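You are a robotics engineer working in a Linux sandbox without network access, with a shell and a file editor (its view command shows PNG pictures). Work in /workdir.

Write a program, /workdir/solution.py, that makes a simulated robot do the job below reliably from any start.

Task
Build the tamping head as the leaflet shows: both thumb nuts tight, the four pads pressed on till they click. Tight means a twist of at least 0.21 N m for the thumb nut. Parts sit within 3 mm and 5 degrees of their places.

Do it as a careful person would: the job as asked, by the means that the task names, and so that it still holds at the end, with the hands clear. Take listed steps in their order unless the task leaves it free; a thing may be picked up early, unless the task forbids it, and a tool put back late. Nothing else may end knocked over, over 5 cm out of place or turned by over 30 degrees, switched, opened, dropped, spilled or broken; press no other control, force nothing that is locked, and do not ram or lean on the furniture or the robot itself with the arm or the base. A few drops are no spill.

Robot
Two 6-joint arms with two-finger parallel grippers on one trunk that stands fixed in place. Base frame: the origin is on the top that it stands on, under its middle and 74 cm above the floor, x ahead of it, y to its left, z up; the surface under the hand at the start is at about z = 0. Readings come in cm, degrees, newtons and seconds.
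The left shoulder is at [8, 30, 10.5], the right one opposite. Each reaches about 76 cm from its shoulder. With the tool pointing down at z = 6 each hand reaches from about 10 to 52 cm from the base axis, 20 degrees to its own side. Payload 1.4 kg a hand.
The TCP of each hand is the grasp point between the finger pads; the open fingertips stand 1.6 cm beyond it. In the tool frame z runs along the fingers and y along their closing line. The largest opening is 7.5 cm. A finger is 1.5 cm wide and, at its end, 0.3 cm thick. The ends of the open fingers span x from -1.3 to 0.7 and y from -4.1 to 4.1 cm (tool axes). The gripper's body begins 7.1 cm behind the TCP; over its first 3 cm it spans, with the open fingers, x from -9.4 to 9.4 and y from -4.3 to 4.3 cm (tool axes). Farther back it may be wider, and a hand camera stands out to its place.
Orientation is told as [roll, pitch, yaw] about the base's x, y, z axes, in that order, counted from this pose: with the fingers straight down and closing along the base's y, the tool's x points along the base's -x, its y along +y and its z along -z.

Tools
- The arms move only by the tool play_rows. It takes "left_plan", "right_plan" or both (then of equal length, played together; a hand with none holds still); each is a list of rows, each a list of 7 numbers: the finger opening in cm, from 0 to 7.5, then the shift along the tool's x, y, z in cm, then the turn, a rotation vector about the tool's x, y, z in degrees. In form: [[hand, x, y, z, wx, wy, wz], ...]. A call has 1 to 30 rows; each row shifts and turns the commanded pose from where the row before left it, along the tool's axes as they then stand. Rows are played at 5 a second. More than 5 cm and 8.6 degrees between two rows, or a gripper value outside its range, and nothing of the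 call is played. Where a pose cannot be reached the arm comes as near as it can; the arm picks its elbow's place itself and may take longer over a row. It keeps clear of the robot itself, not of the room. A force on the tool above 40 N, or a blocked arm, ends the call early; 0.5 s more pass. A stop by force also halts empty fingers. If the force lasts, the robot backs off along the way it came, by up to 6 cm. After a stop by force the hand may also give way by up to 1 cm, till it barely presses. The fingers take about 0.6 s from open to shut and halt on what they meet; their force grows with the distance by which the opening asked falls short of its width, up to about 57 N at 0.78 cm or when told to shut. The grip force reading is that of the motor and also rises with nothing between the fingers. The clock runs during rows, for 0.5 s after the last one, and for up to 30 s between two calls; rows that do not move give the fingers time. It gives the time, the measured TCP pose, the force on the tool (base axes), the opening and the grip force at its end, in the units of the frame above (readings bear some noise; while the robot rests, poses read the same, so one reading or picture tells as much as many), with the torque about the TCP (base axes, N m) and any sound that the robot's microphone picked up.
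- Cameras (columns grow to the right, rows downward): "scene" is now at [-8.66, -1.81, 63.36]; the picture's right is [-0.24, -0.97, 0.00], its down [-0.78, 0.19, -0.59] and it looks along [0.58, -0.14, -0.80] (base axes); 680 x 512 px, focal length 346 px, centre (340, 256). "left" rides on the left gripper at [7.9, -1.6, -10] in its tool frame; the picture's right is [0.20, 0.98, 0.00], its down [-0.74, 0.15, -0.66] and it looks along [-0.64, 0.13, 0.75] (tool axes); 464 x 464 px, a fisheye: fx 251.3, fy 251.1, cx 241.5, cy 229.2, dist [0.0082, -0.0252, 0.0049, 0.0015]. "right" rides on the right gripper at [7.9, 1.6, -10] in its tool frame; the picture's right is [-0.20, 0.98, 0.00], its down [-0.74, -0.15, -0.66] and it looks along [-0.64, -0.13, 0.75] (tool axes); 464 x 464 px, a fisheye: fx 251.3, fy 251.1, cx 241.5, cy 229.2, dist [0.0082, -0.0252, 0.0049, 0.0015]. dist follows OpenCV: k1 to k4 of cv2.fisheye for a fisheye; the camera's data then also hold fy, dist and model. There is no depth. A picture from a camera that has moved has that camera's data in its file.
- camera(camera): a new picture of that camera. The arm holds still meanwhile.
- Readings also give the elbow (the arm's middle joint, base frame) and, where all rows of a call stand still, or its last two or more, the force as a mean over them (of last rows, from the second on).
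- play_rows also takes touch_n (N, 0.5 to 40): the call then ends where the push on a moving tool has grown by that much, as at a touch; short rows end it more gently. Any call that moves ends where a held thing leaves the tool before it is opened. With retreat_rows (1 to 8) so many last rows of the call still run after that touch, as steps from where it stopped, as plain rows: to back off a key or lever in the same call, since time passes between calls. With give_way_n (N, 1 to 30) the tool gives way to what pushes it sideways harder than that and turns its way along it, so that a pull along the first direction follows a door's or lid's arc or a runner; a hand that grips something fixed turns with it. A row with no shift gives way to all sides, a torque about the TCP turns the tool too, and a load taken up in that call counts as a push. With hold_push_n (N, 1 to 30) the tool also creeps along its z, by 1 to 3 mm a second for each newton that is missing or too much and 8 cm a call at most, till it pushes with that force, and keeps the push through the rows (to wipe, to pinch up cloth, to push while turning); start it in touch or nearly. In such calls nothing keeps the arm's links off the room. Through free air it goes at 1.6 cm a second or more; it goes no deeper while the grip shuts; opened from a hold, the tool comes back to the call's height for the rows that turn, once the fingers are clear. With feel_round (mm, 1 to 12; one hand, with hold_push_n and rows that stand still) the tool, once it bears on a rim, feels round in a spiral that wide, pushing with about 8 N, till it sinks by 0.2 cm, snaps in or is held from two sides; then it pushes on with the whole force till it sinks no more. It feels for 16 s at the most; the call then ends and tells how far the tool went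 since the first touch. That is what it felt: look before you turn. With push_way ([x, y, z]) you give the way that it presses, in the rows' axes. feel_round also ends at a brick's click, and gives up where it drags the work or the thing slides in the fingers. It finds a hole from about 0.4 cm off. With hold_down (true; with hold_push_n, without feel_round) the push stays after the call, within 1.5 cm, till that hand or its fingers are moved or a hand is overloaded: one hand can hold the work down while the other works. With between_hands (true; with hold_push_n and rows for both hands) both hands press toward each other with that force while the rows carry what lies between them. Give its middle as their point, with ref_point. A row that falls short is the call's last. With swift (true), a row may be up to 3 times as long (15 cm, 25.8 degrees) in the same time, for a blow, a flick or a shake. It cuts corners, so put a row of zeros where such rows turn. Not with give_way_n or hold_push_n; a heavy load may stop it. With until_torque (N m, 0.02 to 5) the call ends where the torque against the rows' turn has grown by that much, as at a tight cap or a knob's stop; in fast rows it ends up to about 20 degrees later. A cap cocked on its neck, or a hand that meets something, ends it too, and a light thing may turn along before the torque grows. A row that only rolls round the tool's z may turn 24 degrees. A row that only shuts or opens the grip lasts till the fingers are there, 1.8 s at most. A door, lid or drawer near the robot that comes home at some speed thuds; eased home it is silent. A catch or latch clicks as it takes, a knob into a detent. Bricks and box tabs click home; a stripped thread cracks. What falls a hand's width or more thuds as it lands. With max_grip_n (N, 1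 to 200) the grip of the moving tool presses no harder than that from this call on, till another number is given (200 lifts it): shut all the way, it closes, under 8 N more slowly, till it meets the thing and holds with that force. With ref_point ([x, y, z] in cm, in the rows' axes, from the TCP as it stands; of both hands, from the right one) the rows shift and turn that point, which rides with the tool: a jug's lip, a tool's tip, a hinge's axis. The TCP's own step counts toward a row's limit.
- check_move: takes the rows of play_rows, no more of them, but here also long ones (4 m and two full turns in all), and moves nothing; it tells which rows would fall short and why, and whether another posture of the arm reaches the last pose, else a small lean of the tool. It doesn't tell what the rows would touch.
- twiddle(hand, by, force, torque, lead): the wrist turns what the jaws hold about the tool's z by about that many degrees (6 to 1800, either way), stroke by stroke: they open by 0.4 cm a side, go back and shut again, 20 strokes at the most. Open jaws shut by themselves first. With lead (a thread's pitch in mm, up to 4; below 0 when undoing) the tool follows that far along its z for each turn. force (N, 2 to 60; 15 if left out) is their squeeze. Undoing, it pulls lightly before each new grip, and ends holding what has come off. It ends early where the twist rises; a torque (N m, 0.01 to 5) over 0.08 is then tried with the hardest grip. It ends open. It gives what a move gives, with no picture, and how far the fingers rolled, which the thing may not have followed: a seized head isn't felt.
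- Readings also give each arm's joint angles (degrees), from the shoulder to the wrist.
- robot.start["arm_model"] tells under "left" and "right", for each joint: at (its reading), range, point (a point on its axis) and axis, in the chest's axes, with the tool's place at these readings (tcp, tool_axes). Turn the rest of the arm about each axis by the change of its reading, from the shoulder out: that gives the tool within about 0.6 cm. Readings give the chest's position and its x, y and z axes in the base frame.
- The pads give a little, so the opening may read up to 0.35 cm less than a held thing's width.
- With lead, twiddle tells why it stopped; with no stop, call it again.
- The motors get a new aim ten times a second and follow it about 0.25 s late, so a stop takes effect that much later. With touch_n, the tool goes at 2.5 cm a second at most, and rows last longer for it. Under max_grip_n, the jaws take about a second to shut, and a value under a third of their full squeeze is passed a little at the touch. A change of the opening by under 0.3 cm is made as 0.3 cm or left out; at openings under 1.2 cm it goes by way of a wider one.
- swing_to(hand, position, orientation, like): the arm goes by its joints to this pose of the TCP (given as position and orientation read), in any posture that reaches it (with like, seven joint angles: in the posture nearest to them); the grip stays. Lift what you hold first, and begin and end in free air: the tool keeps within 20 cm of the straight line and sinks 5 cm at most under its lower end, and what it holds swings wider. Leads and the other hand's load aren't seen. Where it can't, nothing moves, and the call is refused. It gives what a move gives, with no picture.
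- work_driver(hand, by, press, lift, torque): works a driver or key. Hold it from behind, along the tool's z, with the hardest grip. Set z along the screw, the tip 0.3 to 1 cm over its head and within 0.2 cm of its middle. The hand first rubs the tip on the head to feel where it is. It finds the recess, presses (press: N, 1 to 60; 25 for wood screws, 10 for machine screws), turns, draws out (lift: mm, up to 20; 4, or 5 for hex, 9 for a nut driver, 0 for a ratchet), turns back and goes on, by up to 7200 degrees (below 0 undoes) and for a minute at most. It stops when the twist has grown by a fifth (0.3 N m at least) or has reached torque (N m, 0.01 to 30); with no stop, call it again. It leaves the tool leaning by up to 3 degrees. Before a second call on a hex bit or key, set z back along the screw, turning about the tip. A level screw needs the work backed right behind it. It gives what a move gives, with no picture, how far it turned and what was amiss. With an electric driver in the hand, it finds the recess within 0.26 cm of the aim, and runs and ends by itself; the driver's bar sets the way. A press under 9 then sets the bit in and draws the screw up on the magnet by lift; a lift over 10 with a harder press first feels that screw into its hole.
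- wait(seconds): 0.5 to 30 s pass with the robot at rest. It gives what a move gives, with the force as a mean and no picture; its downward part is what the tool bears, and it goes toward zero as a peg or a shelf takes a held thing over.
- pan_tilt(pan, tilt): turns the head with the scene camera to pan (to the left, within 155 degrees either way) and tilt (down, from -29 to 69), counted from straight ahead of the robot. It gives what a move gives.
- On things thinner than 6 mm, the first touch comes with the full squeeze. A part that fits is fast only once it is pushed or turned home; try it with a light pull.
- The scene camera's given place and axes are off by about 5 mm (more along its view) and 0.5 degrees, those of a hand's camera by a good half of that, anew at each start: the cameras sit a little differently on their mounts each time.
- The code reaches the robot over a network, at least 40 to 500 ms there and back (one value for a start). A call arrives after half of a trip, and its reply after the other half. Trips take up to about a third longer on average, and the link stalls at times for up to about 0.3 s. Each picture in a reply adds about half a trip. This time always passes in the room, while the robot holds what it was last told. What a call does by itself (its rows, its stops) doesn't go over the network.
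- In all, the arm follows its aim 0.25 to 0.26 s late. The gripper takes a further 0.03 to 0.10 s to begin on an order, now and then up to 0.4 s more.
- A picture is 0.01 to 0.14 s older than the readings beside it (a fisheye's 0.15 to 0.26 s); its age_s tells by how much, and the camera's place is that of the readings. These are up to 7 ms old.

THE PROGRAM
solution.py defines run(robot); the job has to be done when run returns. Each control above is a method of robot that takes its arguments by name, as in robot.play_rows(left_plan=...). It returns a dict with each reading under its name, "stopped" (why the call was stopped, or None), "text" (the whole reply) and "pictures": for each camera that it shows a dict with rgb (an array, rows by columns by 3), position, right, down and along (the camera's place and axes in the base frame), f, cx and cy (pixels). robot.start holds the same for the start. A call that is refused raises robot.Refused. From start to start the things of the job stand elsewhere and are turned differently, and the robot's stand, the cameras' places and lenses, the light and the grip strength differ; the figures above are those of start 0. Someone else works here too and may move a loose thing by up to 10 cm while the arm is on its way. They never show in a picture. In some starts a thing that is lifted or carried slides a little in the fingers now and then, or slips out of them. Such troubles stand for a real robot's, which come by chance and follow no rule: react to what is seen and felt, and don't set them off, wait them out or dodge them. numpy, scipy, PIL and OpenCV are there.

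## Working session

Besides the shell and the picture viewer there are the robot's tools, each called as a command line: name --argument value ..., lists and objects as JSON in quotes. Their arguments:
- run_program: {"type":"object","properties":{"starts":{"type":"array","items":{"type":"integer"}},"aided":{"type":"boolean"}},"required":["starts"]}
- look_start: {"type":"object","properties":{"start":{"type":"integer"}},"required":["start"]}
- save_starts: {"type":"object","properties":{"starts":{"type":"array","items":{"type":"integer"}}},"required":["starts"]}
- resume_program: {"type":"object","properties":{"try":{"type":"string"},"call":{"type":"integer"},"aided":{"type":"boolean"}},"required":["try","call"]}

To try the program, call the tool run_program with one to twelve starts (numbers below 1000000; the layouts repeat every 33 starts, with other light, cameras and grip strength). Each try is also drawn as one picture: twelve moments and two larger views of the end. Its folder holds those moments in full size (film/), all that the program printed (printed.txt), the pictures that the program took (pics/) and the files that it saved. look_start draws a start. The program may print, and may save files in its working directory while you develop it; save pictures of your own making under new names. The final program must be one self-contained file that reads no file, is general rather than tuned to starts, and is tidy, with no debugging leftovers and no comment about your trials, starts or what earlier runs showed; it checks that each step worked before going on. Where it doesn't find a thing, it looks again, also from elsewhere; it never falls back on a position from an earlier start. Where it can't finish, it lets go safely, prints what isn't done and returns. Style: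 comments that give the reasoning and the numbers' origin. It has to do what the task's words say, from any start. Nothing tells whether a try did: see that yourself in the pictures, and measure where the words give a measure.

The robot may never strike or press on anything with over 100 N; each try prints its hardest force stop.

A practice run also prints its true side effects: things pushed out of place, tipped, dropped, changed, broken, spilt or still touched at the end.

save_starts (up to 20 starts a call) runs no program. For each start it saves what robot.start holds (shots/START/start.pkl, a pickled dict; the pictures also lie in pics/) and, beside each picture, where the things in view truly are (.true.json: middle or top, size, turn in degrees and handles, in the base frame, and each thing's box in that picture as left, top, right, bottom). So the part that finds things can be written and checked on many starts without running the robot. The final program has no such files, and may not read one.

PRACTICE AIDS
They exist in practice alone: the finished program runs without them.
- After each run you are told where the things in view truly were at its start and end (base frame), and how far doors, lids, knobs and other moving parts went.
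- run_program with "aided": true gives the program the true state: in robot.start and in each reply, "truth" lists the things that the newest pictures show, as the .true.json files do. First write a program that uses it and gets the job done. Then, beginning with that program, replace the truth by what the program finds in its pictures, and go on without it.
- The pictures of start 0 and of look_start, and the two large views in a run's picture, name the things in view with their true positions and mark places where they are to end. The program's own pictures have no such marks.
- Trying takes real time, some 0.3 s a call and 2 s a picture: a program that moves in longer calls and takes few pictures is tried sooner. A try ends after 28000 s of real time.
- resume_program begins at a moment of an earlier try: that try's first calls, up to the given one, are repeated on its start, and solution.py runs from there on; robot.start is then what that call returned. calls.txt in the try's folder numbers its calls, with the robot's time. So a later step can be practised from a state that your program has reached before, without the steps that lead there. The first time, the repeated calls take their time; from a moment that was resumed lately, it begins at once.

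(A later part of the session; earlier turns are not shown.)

```bash
cd /workdir && cat tail.py e1.py && cat src/1_geometry.py src/2_parts.py
```

```text
# ======== development harness
import pickle, time, traceback
np.set_printoptions(precision=2, suppress=True, linewidth=170)
LOG = dict(calls=[], views=[], marks={})
KINDS = {k.name: k for k in CUES}
_print = print; _log = open('log.txt', 'w')
def print(*a): _print(*a, file=_log, flush=True)
class Rec:
    def __init__(s, robot): s._r = robot; s.n = 0; s.start = robot.start; s.Refused = robot.Refused
    def __getattr__(s, k):
        f = getattr(s._r, k)
        def g(**kw):
            try: r = f(**kw)
            except s.Refused as e: s.n += 1; print('  #%d %s REFUSED' % (s.n, k), str(e)[:200]); raise
            s.n += 1
            LOG['calls'].append((s.n, k, kw, {a: b for a, b in r.items() if a not in ('pictures', 'truth')}))
            if k == 'camera': s.pic = r['pictures'][kw['camera']]
            if k == 'camera' and kw['camera'] == 'scene': LOG.setdefault('scenes', []).append((s.n, s.pic))
            odd = [l for l in r['text'].split('\n') if l and l.split(':')[0] not in r and 'allow a turn' not in l]
            if odd and k != 'camera': print('  #%d %s' % (s.n, k), ' | '.join(odd)[:420])
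            return r
        return g
_look = SeeingArm.look
def look(self, *a, **k):
    v = _look(self, *a, **k)
    v.rec = dict(n=self.robot.n, side=self.side, pic=self.robot.pic, tool=self.tool, mount=self.mount, gap=self.gap, fits=[],
                 manifold=self.manifold, held=self.held and (self.held.kind.name, self.held.frame))
    LOG['views'].append(v.rec); return v
SeeingArm.look = look
_find = View.find
def find(self, expected, outline, spread):
    f = _find(self, expected, outline, spread)
    if hasattr(self, 'rec'):
        e = self.visible(f.frame, outline); p, n = self.drawn(f.frame, e)
        ok = np.zeros(0, bool)
        if len(e):
            q, st = self.edges_near(p, n, e[:, 9:], 2); ok = (st > 1) & (abs(((q - p) * n).sum(1)) < 1)
        self.rec['fits'].append(dict(name=outline.__name__, camera=self.frame, expected=expected, spread=spread, frame=f.frame, cov=f.covariance, share=f.share, count=f.count, px=p, ok=ok,
                                     blockers=[(b.corners, b.planes) for b in self.blockers]))
    return f
View.find = find
def th(t): return t and (t.kind.name, t.frame.copy(), t.doubt)
def mark(job, name):
    LOG['marks'][name] = dict(n=job.robot.n, start=job.robot.start, loose=[th(t) for t in job.loose], fitted=[th(t) for t in job.fitted], furniture=[th(t) for t in job.furniture],
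        arms=[dict(state=a.state.copy(), spread=a.spread.copy(), manifold=a.manifold, calibrated=a.calibrated, opening=a.opening, command=a.command, reading=a.reading, gap=a.gap, habit=a.habit, held=th(a.held)) for a in job.arms])
    print('MARK', name, 'call', job.robot.n)
def restore(robot, folder, name):
    m = pickle.load(open('/workdir/runs/%s/log.pkl' % folder, 'rb'))['marks'][name]
    robot.resumed = robot.start; robot.start = m['start']; robot.n = m['n']; job = Job(robot); T = lambda t: t and Thing(KINDS[t[0]], *t[1:])
    job.loose, job.fitted, job.furniture = [T(t) for t in m['loose']], [T(t) for t in m['fitted']], [T(t) for t in m['furniture'] if isinstance(t, tuple)]
    for a, d in zip(job.arms, m['arms']):
        a.state[:] = d.pop('state'); d['held'] = T(d['held']); d.pop('band', 0); a.__dict__.update(d)
    return job
def run(robot):
    robot = Rec(robot); t = time.time()
    end = 'ok'
    try: main(robot)
    except Exception as e: print(traceback.format_exc()[-1500:]); end = repr(e)[:100]
    _print(end, 'last', list(LOG['marks'])[-1:], 'troubles', sum(k.startswith('trou') for k in LOG['marks']), 'real %.0f' % (time.time() - t))
    pickle.dump(LOG, open('log.pkl', 'wb'))
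def main(robot):
    job=Job(robot)
    job.persist(job.get_ready)
    for kind,xs,z in ((BARREL,PORTS,DECK),(ROD,PORTS,SPIGOT_TOP),(PLATE,[0],BARREL_TOP),(NUT,STUDS,PLATE_TOP)):
        job.persist(job.fit,kind,[shift(x,0,z) for x in xs])
    job.fasten()
    try: job.persist(job.fit,PAD,[shift(x,0,ROD_TOP-SOCKET) for x in PORTS])
    except Trouble: job.recover()
    if int(robot.start['pictures']['scene']['f']*10)%2:
        nut=next(t for t in job.fitted if t.kind is NUT)
        for g in (38,46,57): print('STRIP TEST',g);job.tighten(nut,g,9)
    for a in job.arms: job.park(a)
    mark(job,'end')
"""Builds the tamping head as its leaflet shows.

Order: four barrels onto the manifold's spigots, four piston rods into the barrels, the guide
plate over rods and studs, two thumb nuts tight, four pads pressed on.

The scene camera finds the parts roughly. Each arm then learns the errors of its readings by
looking at the manifold, and every grasp and every joining is aimed with the hand's camera, by
fitting the known outlines of the parts to the edges in the picture.

Units: cm, degrees, newtons. A pose is a 4 x 4 matrix. A part's own frame has its origin in the
middle of its foot and z up; for the manifold and the plate, x runs along the length.
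"""
import itertools

import cv2
import numpy as np
from scipy.spatial import ConvexHull
from scipy.spatial.transform import Rotation

X, Y, Z = np.eye(3)
DOWN = np.diag([-1.0, 1.0, -1.0])  # the tool's axes at orientation [0, 0, 0]


class Trouble(Exception):
    """A step did not work out."""


# ---------------------------------------------------------------------------- geometry

def pose(turn=(0, 0, 0), place=(0, 0, 0)):
    """A pose from a rotation vector in degrees, or poses from rotation matrices, and a position."""
    turn = np.asarray(turn, float)
    if turn.ndim == 1:
        turn = cv2.Rodrigues(np.radians(turn))[0]
    result = np.zeros(np.broadcast_shapes(turn.shape[:-2], np.shape(place)[:-1]) + (4, 4))
    result[..., :3, :3], result[..., :3, 3], result[..., 3, 3] = turn, place, 1
    return result


def shift(x=0.0, y=0.0, z=0.0):
    return pose(np.eye(3), (x, y, z))


def turns(axis, angles):
    """Rotation matrices about one axis."""
    skew, angles = np.cross(np.eye(3), axis), np.radians(angles)[..., None, None]
    return np.eye(3) + np.sin(angles) * skew + (1 - np.cos(angles)) * (skew @ skew)


def rotated(turn, vectors):
    return np.einsum('...ij,...j->...i', turn, vectors)


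def inv(frame):
    back = np.swapaxes(frame[..., :3, :3], -1, -2)
    return pose(back, -rotated(back, frame[..., :3, 3]))


def carry(frame, points):
    """Points given in a frame (or in each of many), expressed in that frame's parent."""
    origin = frame[:3, 3] if frame.ndim == 2 else frame[..., None, :3, 3]
    return np.asarray(points, float) @ np.swapaxes(frame[..., :3, :3], -1, -2) + origin


def to_pose(step):
    """A step is a shift and a rotation vector, six numbers."""
    return pose(step[3:], step[:3])


def to_step(frame):
    turn = Rotation.from_matrix(frame[..., :3, :3]).as_rotvec(degrees=True)
    return np.concatenate([frame[..., :3, 3], turn], -1)


def squared_up(axes):
    """The rotation nearest to three axes that were read with rounding."""
    return Rotation.from_matrix(np.transpose(axes)).as_matrix()


def turned_about(frame, turn, point):
    """The frame after a turn (base axes) about a point."""
    return pose(turn, point) @ shift(*-np.asarray(point)) @ frame


def heading(vector):
    return np.degrees(np.arctan2(vector[1], vector[0]))


def angle_about(axis, start, end):
    """The turn about an axis that takes one direction to the side of another."""
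    along = (start * axis).sum(-1) * (end * axis).sum(-1)
    return np.degrees(np.arctan2((np.cross(start, end) * axis).sum(-1), (start * end).sum(-1) - along))


def wrap(angle):
    return (angle + 180) % 360 - 180


def length(vectors):
    return np.linalg.norm(vectors, axis=-1)


def unit(vectors):
    return vectors / (length(vectors)[..., None] + 1e-12)


def circle(count):
    angle = np.arange(count) * 2 * np.pi / count
    return np.c_[np.cos(angle), np.sin(angle), np.zeros(count)]


def box(xs, ys, zs):
    return np.array(list(itertools.product(xs, ys, zs)), float)


def drum(radius, low, high, x=0.0):
    return np.vstack([circle(12) * radius * 1.02 + (x, 0, z) for z in (low, high)])


class Solid:
    """A convex body, for clearances and for what hides what in a picture."""

    def __init__(self, corners, planes=None):
        self.corners = np.asarray(corners, float)
        if planes is None:
            planes = np.unique(ConvexHull(self.corners).equations.round(5), axis=0)
        self.planes = planes

    def at(self, frame):
        return Solid(carry(frame, self.corners), self.planes @ inv(frame))

    def distance(self, points):
        """Negative inside; beside a corner it errs on the small side."""
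        return (points @ self.planes[:, :3].T + self.planes[:, 3]).max(-1)

    def hides(self, eye, points, margin):
        """Whether the body, grown by margin, lies between the eye and each point."""
        start = self.planes[:, :3] @ eye + self.planes[:, 3] - margin
        rate = (points - eye) @ self.planes[:, :3].T + 1e-12
        cut = -start / rate
        enter = np.where(rate < 0, cut, 0).max(1)
        leave = np.where(rate > 0, cut, 1).min(1)
        return np.maximum(enter, 0) < np.minimum(leave, 1)


def hidden(solids, eye, points, margin=0.1):
    result = np.zeros(len(points), bool)
    for solid in solids:
        result |= solid.hides(eye, points, margin)
    return result


# ---------------------------------------------------------------------------- the parts

# Sizes as measured on the parts.
PORTS = (-9.0, -3.0, 3.0, 9.0)  # spigots, and the plate's bushes, along the manifold
STUDS = (-13.8, 13.8)
DECK = 2.4  # the manifold's top face
SPIGOT_TOP = 3.05
STUD_TOP = 9.9
BARREL_TOP = DECK + 5.0
ROD_TOP = SPIGOT_TOP + 7.6
PLATE_TOP = BARREL_TOP + 1.2

# Colour weights on the balanced picture. Each is high on the inside of an edge, and scaled so
# that a clear edge drops by 2 or more.
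LIGHT = np.array([1, 0, 0]) / 25  # metal and white; the mat has little red
STEEL = np.array([0, 0, 1]) / 22  # the same, where it borders on orange
DARK = np.array([0, -1, 0]) / 15
BLUE = np.array([-0.6, -0.4, 1]) / 11
BRASS = np.array([0.6, 0.4, -1]) / 14
ORANGE = np.array([1, -0.6, -0.4]) / 14

# An outline is a table of edge samples: point, tangent, outward direction, colour weight.


def straight(start, end, outward, colour, spacing=0.3):
    start, end = np.array(start, float), np.array(end, float)
    count = max(2, int(length(end - start) / spacing))
    points = start + np.outer((np.arange(count) + 0.5) / count, end - start)
    rest = np.r_[(end - start) / length(end - start), outward, colour]
    return np.c_[points, np.tile(rest, (count, 1))]


def ring(radius, z, colour, x=0.0, count=32):
    out = circle(count)
    return np.c_[out * radius + (x, 0, z), np.cross(Z, out), out, np.tile(colour, (count, 1))]


def near(edges, eye):
    return edges[((eye - edges[:, :3]) * edges[:, 6:9]).sum(1) > 0]


def far(edges, eye):
    return edges[((eye - edges[:, :3]) * edges[:, 6:9]).sum(1) <= 0]


def flanks(radius, low, high, colour, eye, x=0.0, spacing=0.25):
    """The two sides of an upright cylinder as the eye sees them."""
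    towards = (eye - (x, 0, 0)) * (1, 1, 0)
    share = min(radius / max(length(towards), 1e-6), 1.0)
    towards /= max(length(towards), 1e-6)
    sides = [towards * share + sign * np.sqrt(1 - share ** 2) * np.cross(Z, towards) for sign in (1, -1)]
    return np.vstack([straight(out * radius + (x, 0, low), out * radius + (x, 0, high), out, colour, spacing)
                      for out in sides])


def silhouette(radius, low, high, colour, eye):
    top, foot = ring(radius, high, colour), ring(radius, low, colour)
    if eye[2] < low:
        top, foot = foot, top
    return np.vstack([far(top, eye), near(foot, eye), flanks(radius, low, high, colour, eye)])


def rectangle(half_x, half_y, z, colour):
    return np.vstack(
        [straight((-half_x, s * half_y, z), (half_x, s * half_y, z), s * Y, colour, 0.4) for s in (1, -1)]
        + [straight((s * half_x, -half_y, z), (s * half_x, half_y, z), s * X, colour, 0.25) for s in (1, -1)])


def manifold_outline(eye):
    holes = [ring(0.2, SPIGOT_TOP, -LIGHT, x, 10) for x in PORTS]
    tips = [ring(0.39, STUD_TOP, LIGHT, x, 12) for x in STUDS]
    return np.vstack([rectangle(15.5, 2.83, DECK, LIGHT)] + holes + tips)


def barrel_outline(eye):
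    return silhouette(1.58, 0.0, 4.95, BLUE, eye)


def tip_outline(eye):
    """A piston rod's chamfered tip and the dark groove under it."""
    return np.vstack([near(ring(0.59, 7.45, LIGHT, count=20), eye), far(ring(0.48, 7.6, LIGHT, count=20), eye),
                      near(ring(0.59, 7.06, LIGHT, count=12), eye)])


def rod_outline(eye):
    piston = ring(1.21, 1.5, STEEL)
    shank = Solid(drum(0.6, 1.5, 7.6))  # it mirrors its surroundings and shows no edge of its own
    return np.vstack([piston[~shank.hides(eye, piston[:, :3], 0.05)], near(ring(1.26, 0.6, ORANGE), eye),
                      tip_outline(eye)])


def plate_outline(eye):
    top, foot = rectangle(15.5, 2.2, 1.2, DARK), rectangle(15.5, 2.2, 0.0, DARK)
    bushes = [ring(radius, 1.2, sign * LIGHT, x, 20) for x in PORTS for radius, sign in ((0.97, 1), (0.62, -1))]
    return np.vstack([far(top, eye), near(foot, eye)] + bushes)


def nut_outline(eye):
    return np.vstack([silhouette(1.48, 0.7, 1.7, BRASS, eye), ring(0.4, 1.7, -BRASS, count=16)])


def pad_outline(eye):
    return np.vstack([silhouette(2.1, 1.18, 2.5, LIGHT, eye), near(ring(2.1, 2.5, LIGHT), eye)])


def column(radius, heights):
    return [(0, 0, z, radius) for z in heights]


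class Kind:
    """bodies: its convex pieces. balls: a cover of it (x, y, z, radius) for when it is carried.
    width and grip: how wide it is between the fingers, and how high above its foot they pinch it.
    weight: in newtons. symmetry: after how many degrees of yaw it looks the same; 0 if it is round."""

    def __init__(self, name, outline, bodies, balls=(), width=None, grip=None, weight=None, symmetry=0):
        self.name, self.outline, self.balls, self.symmetry = name, outline, np.array(balls), symmetry
        self.width, self.grip, self.weight = width, grip, weight
        self.solids = [Solid(corners) for corners in bodies]


MANIFOLD = Kind('manifold', manifold_outline,
                [box((-15.5, 15.5), (-2.8, 2.8), (0, DECK)), box((-9.7, 9.7), (-3.4, 3.4), (0, 1.7))]
                + [drum(0.4, DECK, STUD_TOP, x) for x in STUDS], symmetry=180)
BARREL = Kind('barrel', barrel_outline, [drum(1.6, 0, 5.0)], column(1.8, (1.3, 2.5, 3.7)), 3.2, 3.2, 0.4)
ROD = Kind('piston rod', rod_outline, [drum(1.25, 0, 1.5), drum(0.6, 1.5, 7.6)],
           column(1.3, [0.9]) + column(0.7, (2.5, 4, 5.5, 7)), 1.2, 6.1, 0.7)
PLATE = Kind('guide plate', plate_outline, [box((-15.5, 15.5), (-2.2, 2.2), (0, 1.2))],
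             np.c_[box(np.linspace(-15, 15, 21), (-1.6, 1.6), [0.6]), np.full(42, 0.8)], 4.4, 1.1, 4.2, 180)
NUT = Kind('thumb nut', nut_outline, [drum(1.5, 0.65, 1.7), drum(0.8, 0, 0.65)], column(1.5, [1.2]), 3.0, 1.35, 0.6)
PAD = Kind('pad', pad_outline, [drum(2.1, 1.1, 2.5), drum(1.2, 0, 1.1)], column(2.1, [1.8]), 4.2, 1.7, 0.3)

# Things to keep clear of, with a margin for how roughly they are found. The leaflet's frame lies
# in the middle of its front edge; it leans back along y, and the wall stands 22 cm behind that edge.
HOLDER = Kind('piston holder', None, [box((-9.9, 9.9), (-2.6, 2.6), (0, 1.8))], symmetry=180)
CARTON = Kind('carton', None, [box((-9.5, 9.5), (-7.5, 7.5), (0, 9))], symmetry=180)
LEAFLET = Kind('leaflet', None, [np.vstack([box((-23.5, 23.5), (-1, 21), [0]), box((-23.5, 23.5), (8, 12), [28])]),
                                 box((-150, 150), (20, 60), (0, 150))], symmetry=360)


class Thing:
    def __init__(self, kind, frame, doubt=1.0):
        self.kind, self.frame, self.doubt = kind, frame, doubt  # doubt: how far off it may stand, one deviation

    @property
    def place(self):
        return self.frame[:3, 3]

    def solids(self, parent=np.eye(4)):
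        return [solid.at(parent @ self.frame) for solid in self.kind.solids]


def joint_outline(things):
    """The outline of several things, without the edges that they hide from each other."""
    solids = [thing.solids() for thing in things]

    def outline(eye):
        tables = []
        for thing, own in zip(things, solids):
            edges = thing.kind.outline(carry(inv(thing.frame), eye))
            turn = thing.frame[:3, :3].T
            edges = np.c_[carry(thing.frame, edges[:, :3]), edges[:, 3:6] @ turn, edges[:, 6:9] @ turn, edges[:, 9:]]
            others = [solid for group in solids if group is not own for solid in group]
            tables.append(edges[~hidden(others, eye, edges[:, :3])])
        return np.vstack(tables)
    return outline
```

```bash
cd /workdir && cat src/3_sight.py src/3b_spot.py src/4_linkage.py
```

```text
# ---------------------------------------------------------------------------- pictures

MAT_GREEN = 94  # the mat's green in a well exposed picture
EDGE_NOISE = 0.9  # px; well above the scatter, as neighbouring samples share their errors


def deviations(*sizes):
    return np.diag(np.square(sizes))


class View:
    """A picture with its lens, its brightness evened out by that of the green mat."""

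    def __init__(self, picture):
        self.frame = pose(squared_up([picture['right'], picture['down'], picture['along']]), picture['position'])
        self.focal = np.array([picture['f'], picture.get('fy', picture['f'])])
        self.centre = np.array([picture['cx'], picture['cy']]) - 0.5
        self.fisheye = picture.get('dist')
        self.blockers = []  # solids in the base frame that may stand in the way
        image = np.asarray(picture['rgb'], np.float32)
        red, green, blue = cv2.split(cv2.blur(image, (5, 5)) + 1)
        mat = (green > red + 10) & (green > 1.12 * red) & (green > 0.95 * blue)
        self.image = image * float(np.clip(MAT_GREEN / np.median(green[mat]), 0.8, 1.35)) if mat.sum() > 500 else image

    def bend(self, angle):
        square, k = angle ** 2, self.fisheye
        return 1 + square * (k[0] + square * (k[1] + square * (k[2] + square * k[3])))

    def pixels(self, points):
        """Pixels of points in the base frame."""
        local = carry(inv(self.frame), points)
        if self.fisheye is None:
            return local[..., :2] / np.maximum(local[..., 2:], 1e-3) * self.focal + self.centre
        off = length(local[..., :2]) + 1e-9
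        angle = np.arctan2(off, local[..., 2])
        scale = angle * self.bend(np.minimum(angle, 1.3)) / off
        return local[..., :2] * scale[..., None] * self.focal + self.centre

    def on_level(self, pixels, z):
        """Where the rays of these pixels meet the height z (far away if they never do)."""
        flat = (np.asarray(pixels, float) - self.centre) / self.focal
        forward = np.ones(flat.shape[:-1])
        if self.fisheye is not None:
            angle = off = length(flat) + 1e-9
            for _ in range(6):
                angle = off / self.bend(angle)
            flat, forward = flat * (np.sin(angle) / off)[..., None], np.cos(angle)
        ray = np.concatenate([flat, forward[..., None]], -1) @ self.frame[:3, :3].T
        return self.eye + ray * (z - self.eye[2]) / np.minimum(ray[..., 2:], -1e-3)

    @property
    def eye(self):
        return self.frame[:3, 3]

    def shows(self, points, border=4):
        pixels = self.pixels(points)
        inside = ((pixels > border) & (pixels < np.array(self.image.shape[1::-1]) - border)).all(-1)
        if self.fisheye is not None:  # the lens's image circle ends 62 degrees off its axis
            inside &= length(pixels - self.centre) < 268 - border
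        return inside & ~hidden(self.blockers, self.eye, points)

    def colours(self, pixels):
        """Colours at an array of pixels (two or more leading axes); NaN outside the picture."""
        grid = np.asarray(pixels, np.float32).reshape(-1, pixels.shape[-2], 2)
        found = cv2.remap(self.image, grid[..., 0], grid[..., 1], cv2.INTER_LINEAR, borderValue=[np.nan] * 4)
        return found.reshape(pixels.shape[:-1] + (3,))

    def visible(self, frame, outline):
        edges = outline(carry(inv(frame), self.eye))
        return edges[self.shows(carry(frame, edges[:, :3]))]

    def drawn(self, frame, edges):
        """The pixels of an outline's samples, and their outward normals in the picture."""
        pixels = self.pixels(carry(frame, edges[:, :3]))
        along = self.pixels(carry(frame, edges[:, :3] + 0.01 * edges[:, 3:6])) - pixels
        out = self.pixels(carry(frame, edges[:, :3] + 0.01 * edges[:, 6:9])) - pixels
        normals = along[:, ::-1] * (1, -1) / (length(along)[:, None] + 1e-12)
        return pixels, normals * np.sign((normals * out).sum(1))[:, None]

    def rates(self, frame, points):
        """How the pixels of points move with a step of their frame: points x 2 x 6."""
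        pixels = self.pixels(carry(frame, points))
        return np.stack([(self.pixels(carry(frame @ to_pose(step), points)) - pixels) / 1e-3
                         for step in np.eye(6) * 1e-3], -1)

    def edges_near(self, pixels, normals, colours, reach):
        """For each sample the edge of its colour within reach: its pixel and its strength."""
        steps = np.arange(-reach - 1.5, reach + 1.51, 0.5)
        across = pixels[:, None] + steps[:, None] * normals[:, None]
        aside = (normals[:, ::-1] * (0.8, -0.8))[:, None]
        profile = sum(self.colours(across + k * aside) for k in (-1, 0, 1)) / 3
        change = np.nan_to_num(profile[:, :-4] - profile[:, 4:])
        drop = (change * colours[:, None]).sum(-1)
        steps, each = steps[2:-2], np.arange(len(pixels))
        peaks = drop[:, 1:-1] * (drop[:, 1:-1] >= drop[:, :-2]) * (drop[:, 1:-1] > drop[:, 2:])
        best = np.argmax(peaks * np.exp(-0.5 * (steps[1:-1] / reach) ** 2), 1) + 1
        before, top, after = (drop[each, best + k] for k in (-1, 0, 1))
        offset = steps[best] + np.clip(0.25 * (before - after) / np.minimum(before - 2 * top + after, -1e-6), -0.5, 0.5)
        return pixels + offset[:, None] * normals, peaks[each, best - 1]

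    def search(self, frame, outline, spread):
        """Coarse to fine, the pose whose outline meets the most edges. spread is the covariance
        of the step, in its own frame, that takes frame to the true pose."""
        root, reach, strayed = np.linalg.cholesky(spread), np.inf, np.zeros(6)
        while reach > 2.3:
            edges = self.visible(frame, outline)
            if len(edges) < 8:
                break
            edges = edges[np.linspace(0, len(edges) - 1, min(len(edges), 120)).astype(int)]
            pixels, normals = self.drawn(frame, edges)
            rates = self.rates(frame, edges[:, :3]) @ root
            squares, axes = np.linalg.eigh(np.einsum('npk,npl->kl', rates, rates) / len(edges))
            sizes = np.sqrt(np.maximum(squares, 1e-9))  # px for one deviation along each axis
            widths = np.minimum(3 * sizes, reach)
            gauge = 1.5  # half the px between tries, widened till there are few enough of them
            while np.prod(2 * np.round(widths / gauge / 2) + 1) > 15000:
                gauge *= 1.1
            counts = np.round(widths / gauge / 2)
            grid = np.meshgrid(*(np.arange(-n, n + 1) * 2 * gauge / size for n, size in zip(counts, sizes)))
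            steps = np.stack(grid, -1).reshape(-1, 6) @ axes.T
            moved = pixels + (steps @ rates.reshape(-1, 6).T).reshape(len(steps), -1, 2)
            change = self.colours(moved - 1.3 * gauge * normals) - self.colours(moved + 1.3 * gauge * normals)
            score = np.clip(np.nan_to_num(np.einsum('snc,nc->sn', change, edges[:, 9:])), -1, 2.5).mean(1)
            best = steps[np.argmax(score - 0.012 * ((strayed + steps) ** 2).sum(1))]
            frame, strayed, reach = frame @ to_pose(root @ best), strayed + best, min(reach / 2, 3 * gauge) * (gauge > 1.5)
        return frame

    def find(self, expected, outline, spread):
        return self.fit(expected, outline, spread, self.search(expected, outline, spread), (6, 4, 3, 2, 2))

    def fit(self, expected, outline, spread, start=None, reaches=(4, 3, 2, 2)):
        """Fits an outline to the picture's edges, held towards expected by spread."""
        prior = np.linalg.inv(spread)
        frame = expected if start is None else start
        edges = self.visible(frame, outline)
        if len(edges) < 8:
            return Fit(expected, spread, 0, 0.0)
        for reach in reaches:
            pixels, normals = self.drawn(frame, edges)
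            found, strength = self.edges_near(pixels, normals, edges[:, 9:], reach)
            rates = np.einsum('npk,np->nk', self.rates(frame, edges[:, :3]), normals)
            for power in (1, 1, 2, 2):
                miss = ((found - self.pixels(carry(frame, edges[:, :3]))) * normals).sum(1)
                weight = np.clip(strength - 0.7, 0, 1) / (1 + (miss / (0.35 * reach)) ** 2) ** power / EDGE_NOISE ** 2
                knowledge = prior + rates.T @ (rates * weight[:, None])
                pull = rates.T @ (weight * miss) - prior @ to_step(inv(expected) @ frame)
                frame = frame @ to_pose(np.linalg.solve(knowledge, pull))
        met = (strength > 1) & (abs(miss) < 1)
        return Fit(frame, np.linalg.inv(knowledge), met.sum(), met.mean())


class Fit:
    """A fitted pose, its covariance, and how many (and what share) of the samples met an edge."""

    def __init__(self, frame, covariance, count, share):
        self.frame, self.covariance, self.count, self.share = frame, covariance, count, share

    def good(self, share=0.5, count=15):
        return bool(self.share >= share and self.count >= count)



# ---------------------------------------------------------------------------- spotting things

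CELL = 0.5  # cm; the grid of places that are tried


def hues(image):
    """How much each pixel is of each hue, from 0 to 1. The mat's sheen adds white that changes
    with the way of looking, so the hues are told by differences between the channels."""
    red, green, blue = cv2.split(cv2.GaussianBlur(image, (0, 0), 0.6))

    def all_of(*margins):
        return np.clip(np.minimum.reduce(margins) / 8 + 0.5, 0, 1)

    return {'mat': all_of(green - red - 7, green - 1.08 * red, green - blue + 5, 165 - green),
            'blue': all_of(blue - green - 6, blue - red - 20, blue - 2 * red + 10),
            'brass': all_of(green - blue - 22, green - 1.4 * blue, red - green + 2, 1.45 * green - red),
            'red': all_of(red - green - 6, red - 1.15 * green),
            'light': all_of(red - 95, red - 0.86 * green, blue - 0.72 * red),
            'white': all_of(red - 150, red - 0.9 * green, blue - 0.8 * red),
            'black': all_of(52 - green, 56 - blue, red + blue - 2 * green + 12),
            'card': all_of(red - 1.06 * green, red - blue - 25, red - 1.3 * blue)}


def patch(half_x, half_y, z, y=0.0):
    return box(np.arange(-half_x, half_x + 0.01, CELL), np.arange(-half_y, half_y + 0.01, CELL) + y, [z])


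def disc(radius, z, hole=0.0):
    points = patch(5, 5, z)
    return points[(length(points[:, :2]) <= radius) & (length(points[:, :2]) >= hole)]


def ends(x, half_y, z):
    return box((-x - CELL, -x, x, x + CELL), np.arange(-half_y, half_y + 0.01, CELL), [z])


def sides(half_x, y, z):
    return box(np.arange(-half_x, half_x + 0.01, CELL), (-y, y), [z])


# What tells a thing: a hue, level points in its frame, and the share of them that has that hue.
# The mat all round tells the parts from their drawings on the leaflet and from the robot.
CUES = {
    LEAFLET: [('light', patch(21, 0, 0.8, 0.5), 0.9), ('light', patch(20, 0, 14, 5), 0.5),
              ('light', patch(20, 0, 24, 9), 0.5), ('mat', patch(21, 0, 0, -1), 0.8),
              ('mat', ends(23.5, 3, 0) + 3 * Y, 0.7), ('mat', patch(21, 0, 0, -30), 0.6)],
    CARTON: [('card', patch(7.5, 5, 8), 0.9)],
    MANIFOLD: [('light', patch(15, 2.5, DECK), 0.9), ('mat', sides(15, 5, 1.5), 0.7), ('mat', ends(17, 2, 1.5), 0.6)],
    PLATE: [('black', sides(15, 1.5, 1.2), 0.9), ('mat', sides(15, 3.5, 0.6), 0.8), ('mat', ends(16.5, 1.5, 0.6), 0.7),
            ('brass', np.vstack([disc(1.05, 1.2, 0.6) + (x, 0, 0) for x in PORTS]), 0.3)],
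    HOLDER: [('black', patch(9, 1.5, 1.6), 0.9), ('mat', sides(9, 3.5, 0.8), 0.8), ('mat', ends(10.5, 1.5, 0.8), 0.8)],
    PAD: [('white', disc(1.8, 2.5), 0.95), ('mat', disc(3.4, 1.8, 2.8), 0.75)],
    BARREL: [('blue', disc(1.5, 0.7), 0.7), ('blue', disc(1.5, 4.5), 0.7), ('mat', disc(3.1, 0, 2.5), 0.55),
             ('mat', disc(3.1, 5, 2.5), 0.4)],
    NUT: [('brass', disc(1.3, 1.6, 0.4), 0.8), ('mat', disc(2.8, 1.2, 2.2), 0.75)],
    ROD: [('red', disc(1.5, 0.7, 0.9), 0.2), ('light', disc(1.1, 1.5), 0.45), ('mat', disc(2.8, 0.8, 2.2), 0.7),
          ('light', disc(0.6, 7.5), 0.4)],
}


def spot(view, kinds, middle, reach):
    """Things of these kinds within reach of a place, each with a score of up to about 1, the best first."""
    steps = np.arange(-reach, reach, CELL)
    grid = np.stack(np.meshgrid(middle[0] + steps, middle[1] + steps, 0, indexing='ij'), -1)[:, :, 0]
    shades, found = hues(view.image), []
    rows, columns = view.image.shape[:2]
    coarse = np.stack(np.meshgrid(np.arange(1.5, columns, 4), np.arange(1.5, rows, 4)), -1)
    covered = hidden(view.blockers, view.eye, view.on_level(coarse.reshape(-1, 2), 0)).reshape(coarse.shape[:2])
    covered = cv2.resize(covered.astype(np.uint8), (columns, rows), interpolation=cv2.INTER_NEAREST) > 0
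    for hue, shade in shades.items():  # what is hidden may well be mat, and counts half for the rest
        shade[covered] = 1 if hue == 'mat' else shade[covered] / 2

    def from_above(hue, z):
        pixels = view.pixels(grid + (0, 0, z)).astype(np.float32)
        return cv2.remap(shades[hue], pixels[..., 0], pixels[..., 1], cv2.INTER_LINEAR)

    for kind in kinds:
        maps = [from_above(hue, points[0, 2]) for hue, points, _ in CUES[kind]]
        yaws = np.arange(0, kind.symmetry, 4) if kind.symmetry else [0]
        scores = np.ones((len(yaws), len(steps), len(steps)), np.float32)
        for score, yaw in zip(scores, yaws):
            for shade, (_, points, share) in zip(maps, CUES[kind]):
                cells = np.round(points @ turns(Z, yaw).T / CELL).astype(int)[:, :2]
                half = abs(cells).max(0)
                kernel = np.zeros(2 * half + 1, np.float32)
                np.add.at(kernel, tuple((cells + half).T), 1 / len(cells) / share)
                met = cv2.filter2D(shade, -1, kernel, borderType=cv2.BORDER_CONSTANT)
                score *= np.interp(met, (0.4, 1, 1.5), (0, 1, 1.05))
        best = scores.max(0)
        for i, j in np.argwhere((best > 0.3) & (best == cv2.dilate(best, np.ones((9, 9))))):
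            found.append((best[i, j], Thing(kind, pose((0, 0, yaws[scores[:, i, j].argmax()]), grid[i, j]))))
    return sorted(found, key=lambda entry: -entry[0])


def clash(one, other):
    """Whether two things stand in each other's place."""
    if one.kind is other.kind and length(one.place - other.place) < 3.5:  # parts stand 5 cm apart or more
        return True
    return any(solid.distance(b.place + Z / 2) < 1 for a, b in ((one, other), (other, one)) for solid in a.solids())


# ---------------------------------------------------------------------------- the arm's build

class Linkage:
    """One arm's kinematics: a swivel, three parallel pitch joints, a sideways tilt and a roll.
    Every method takes one posture or an array of them."""

    def __init__(self, start, side):
        model = start['arm_model'][side]
        chest = pose(squared_up(start['chest axes']), start['chest position'])
        self.moving = [i for i, (low, high) in enumerate(model['range']) if high > low]
        self.rest = np.array(model['at'])[self.moving]
        self.low, self.high = np.array(model['range'])[self.moving].T
        self.limits = self.low + 0.2, self.high - 0.2
        self.points = carry(chest, np.array(model['point'])[self.moving])
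        self.axes = unit(np.array(model['axis'])[self.moving] @ chest[:3, :3].T)
        self.tool = chest @ pose(squared_up(model['tool_axes']), model['tcp'])
        # The axes of the last two joints meet in the wrist.
        self.wrist = self.points[5] + self.axes[5] * ((self.points[4] - self.points[5]) @ self.axes[5])

    def link(self, joint, angles):
        turn = turns(self.axes[joint], angles)
        return pose(turn, self.points[joint] - turn @ self.points[joint])

    def links(self, joints):
        """How each link is moved from where the model has it."""
        angles = np.moveaxis(joints - self.rest, -1, 0)
        return list(itertools.accumulate((self.link(i, angles[i]) for i in range(6)), np.matmul))

    def place(self, joints):
        return self.links(joints)[-1] @ self.tool

    def hinges(self, joints):
        """A point on each joint's axis, and the axes."""
        links = np.stack(self.links(joints), -3)
        return rotated(links[..., :3, :3], self.points) + links[..., :3, 3], rotated(links[..., :3, :3], self.axes)

    def levers(self, joints, point):
        """The cm that a point riding with the tool moves for a radian of each joint."""
        points, axes = self.hinges(joints)
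        return np.cross(axes, point[..., None, :] - points)

    def loads(self, joints):
        """The weight's torque on each joint (N m), taking some 10 N at the elbow, the wrist and the hand."""
        points, axes = self.hinges(joints)
        hand = (self.place(joints) @ shift(-3.5, 0, -8))[..., :3, 3]
        total = 0
        for last, weight, point in ((1, 11, points[..., 2, :]), (2, 9, points[..., 3, :]), (5, 11, hand)):
            sink = -np.cross(axes, point[..., None, :] - points)[..., 2] / 100
            total = total + weight * sink * (np.arange(6) <= last)
        return total

    def swivel_to(self, point):
        """The first joint's angle that turns the arm towards a point."""
        return self.rest[0] + angle_about(self.axes[0], np.cross(self.axes[1], Z), point - self.points[0])

    def solve(self, tool):
        """The joint angles for a tool pose, with the elbow up; NaN where it is too far."""
        pitch, (shoulder, elbow, knuckle) = self.axes[1], self.points[1:4]
        moved = tool @ inv(self.tool)
        wrist = rotated(moved[..., :3, :3], self.wrist) + moved[..., :3, 3]
        swivel = self.swivel_to(wrist) - self.rest[0]
        moved = self.link(0, -swivel) @ moved
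        wrist = rotated(moved[..., :3, :3], self.wrist) + moved[..., :3, 3]
        pointing = rotated(moved[..., :3, :3], self.axes[5])
        at_rest = angle_about(self.axes[4], pitch, self.axes[5])
        tilt = np.sign(at_rest) * np.degrees(np.arccos(np.clip(pointing @ pitch, -1, 1))) - at_rest
        total = angle_about(pitch, turns(self.axes[4], tilt) @ self.axes[5], pointing)
        reach = wrist + turns(pitch, total) @ (knuckle - self.wrist) - shoulder
        upper, fore = elbow - shoulder, knuckle - elbow
        cosine = (length(reach) ** 2 - upper @ upper - fore @ fore) / (2 * length(upper) * length(fore))
        bend = np.degrees(np.arccos(np.where(abs(cosine) <= 1, cosine, np.nan))) - angle_about(pitch, upper, fore)
        lift = angle_about(pitch, upper + turns(pitch, bend) @ fore, reach)
        unrolled = turns(pitch, total) @ turns(self.axes[4], tilt)
        roll = angle_about(pointing, unrolled @ self.tool[:3, 0], moved[..., :3, :3] @ self.tool[:3, 0])
        joints = self.rest + np.stack([swivel, lift, bend, total - lift - bend, tilt, roll], -1)
        middle = (self.low + self.high) / 2
        return middle + wrap(joints - middle)

    def leeway(self, joints):
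        """Degrees to the nearest end of a joint's range. A nearly straight elbow and a tool that
        points nearly sideways are singular, so those ranges count as shorter."""
        spare = np.minimum(joints - self.low - (0, 0, 10, 0, 25, 0), self.high - joints - (0, 0, 0, 0, 25, 0))
        return np.nan_to_num(spare.min(-1), nan=-90)


# A finger by its depth along the tool's z: its back edge (x) and its thickness. It is cranked
# and pointed; its front edge is straight.
FINGER = np.array([(1.65, -0.4, 0.3), (0.9, -0.9, 0.4), (0.1, -1.6, 0.6), (-0.9, -2.4, 0.9), (-1.9, -3.2, 1.2),
                   (-3.0, -4.0, 1.6), (-4.3, -5.2, 2.3), (-5.8, -6.5, 2.8)])
FINGER_FRONT = 0.7
PINCH = np.array([-0.1, 0.0, 0.9])  # the middle of the fingertips' faces


def finger_solids(opening):
    return [Solid([(x, side * (opening / 2 + y), z) for z, back, thick in rows
                   for x in (back, FINGER_FRONT) for y in (0, thick)])
            for side in (1, -1) for rows in (FINGER[:4] + np.outer([1, 0, 0, 0], (0.2, 0, 0)), FINGER[3:])]


def hand_balls(opening, eye):
    """The hand as balls (x, y, z, radius) in the tool's frame; those of the body have 0.5 cm to spare."""
    fingers = [(x, side * (opening + thick) / 2, z, thick / 2 + 0.05) for z, back, thick in FINGER for side in (1, -1)
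               for x in np.linspace(back + thick / 2, FINGER_FRONT - thick / 4, 2 + int(-back / max(thick, 0.8)))]
    rails = np.c_[box((-7.9, -5.2, -2.5, 0), (-5.5, -2.8, 0, 2.8, 5.5), [-8.8]), np.full(20, 2.2)]
    motor = [(-4.4, 0, -12.5, 4.0), (-4.4, 0, -16.5, 4.5)]
    camera = [(*eye + (0.3, 0, -1), 2.8), (2.5, eye[1] / 2, -10.5, 2.0), (5, eye[1], -11, 2.0)]
    return np.vstack([fingers, rails, motor, camera])


# The upper arm, the forearm and the wrist as balls: after which joint, how far on to the next, radius.
LIMBS = [(1, 0.5, 5.5), (1, 0.75, 5.5), (1, 1, 6), (2, 0.25, 5.5), (2, 0.5, 5), (2, 0.75, 5), (2, 1, 5), (3, 1, 3.5)]
ARM_BALLS = len(LIMBS)


def arm_balls(linkage, joints):
    points = linkage.hinges(joints)[0]
    centres = [points[..., i, :] * (1 - share) + points[..., i + 1, :] * share for i, share, _ in LIMBS]
    return np.stack(centres, -2), np.array(LIMBS)[:, 2]
```

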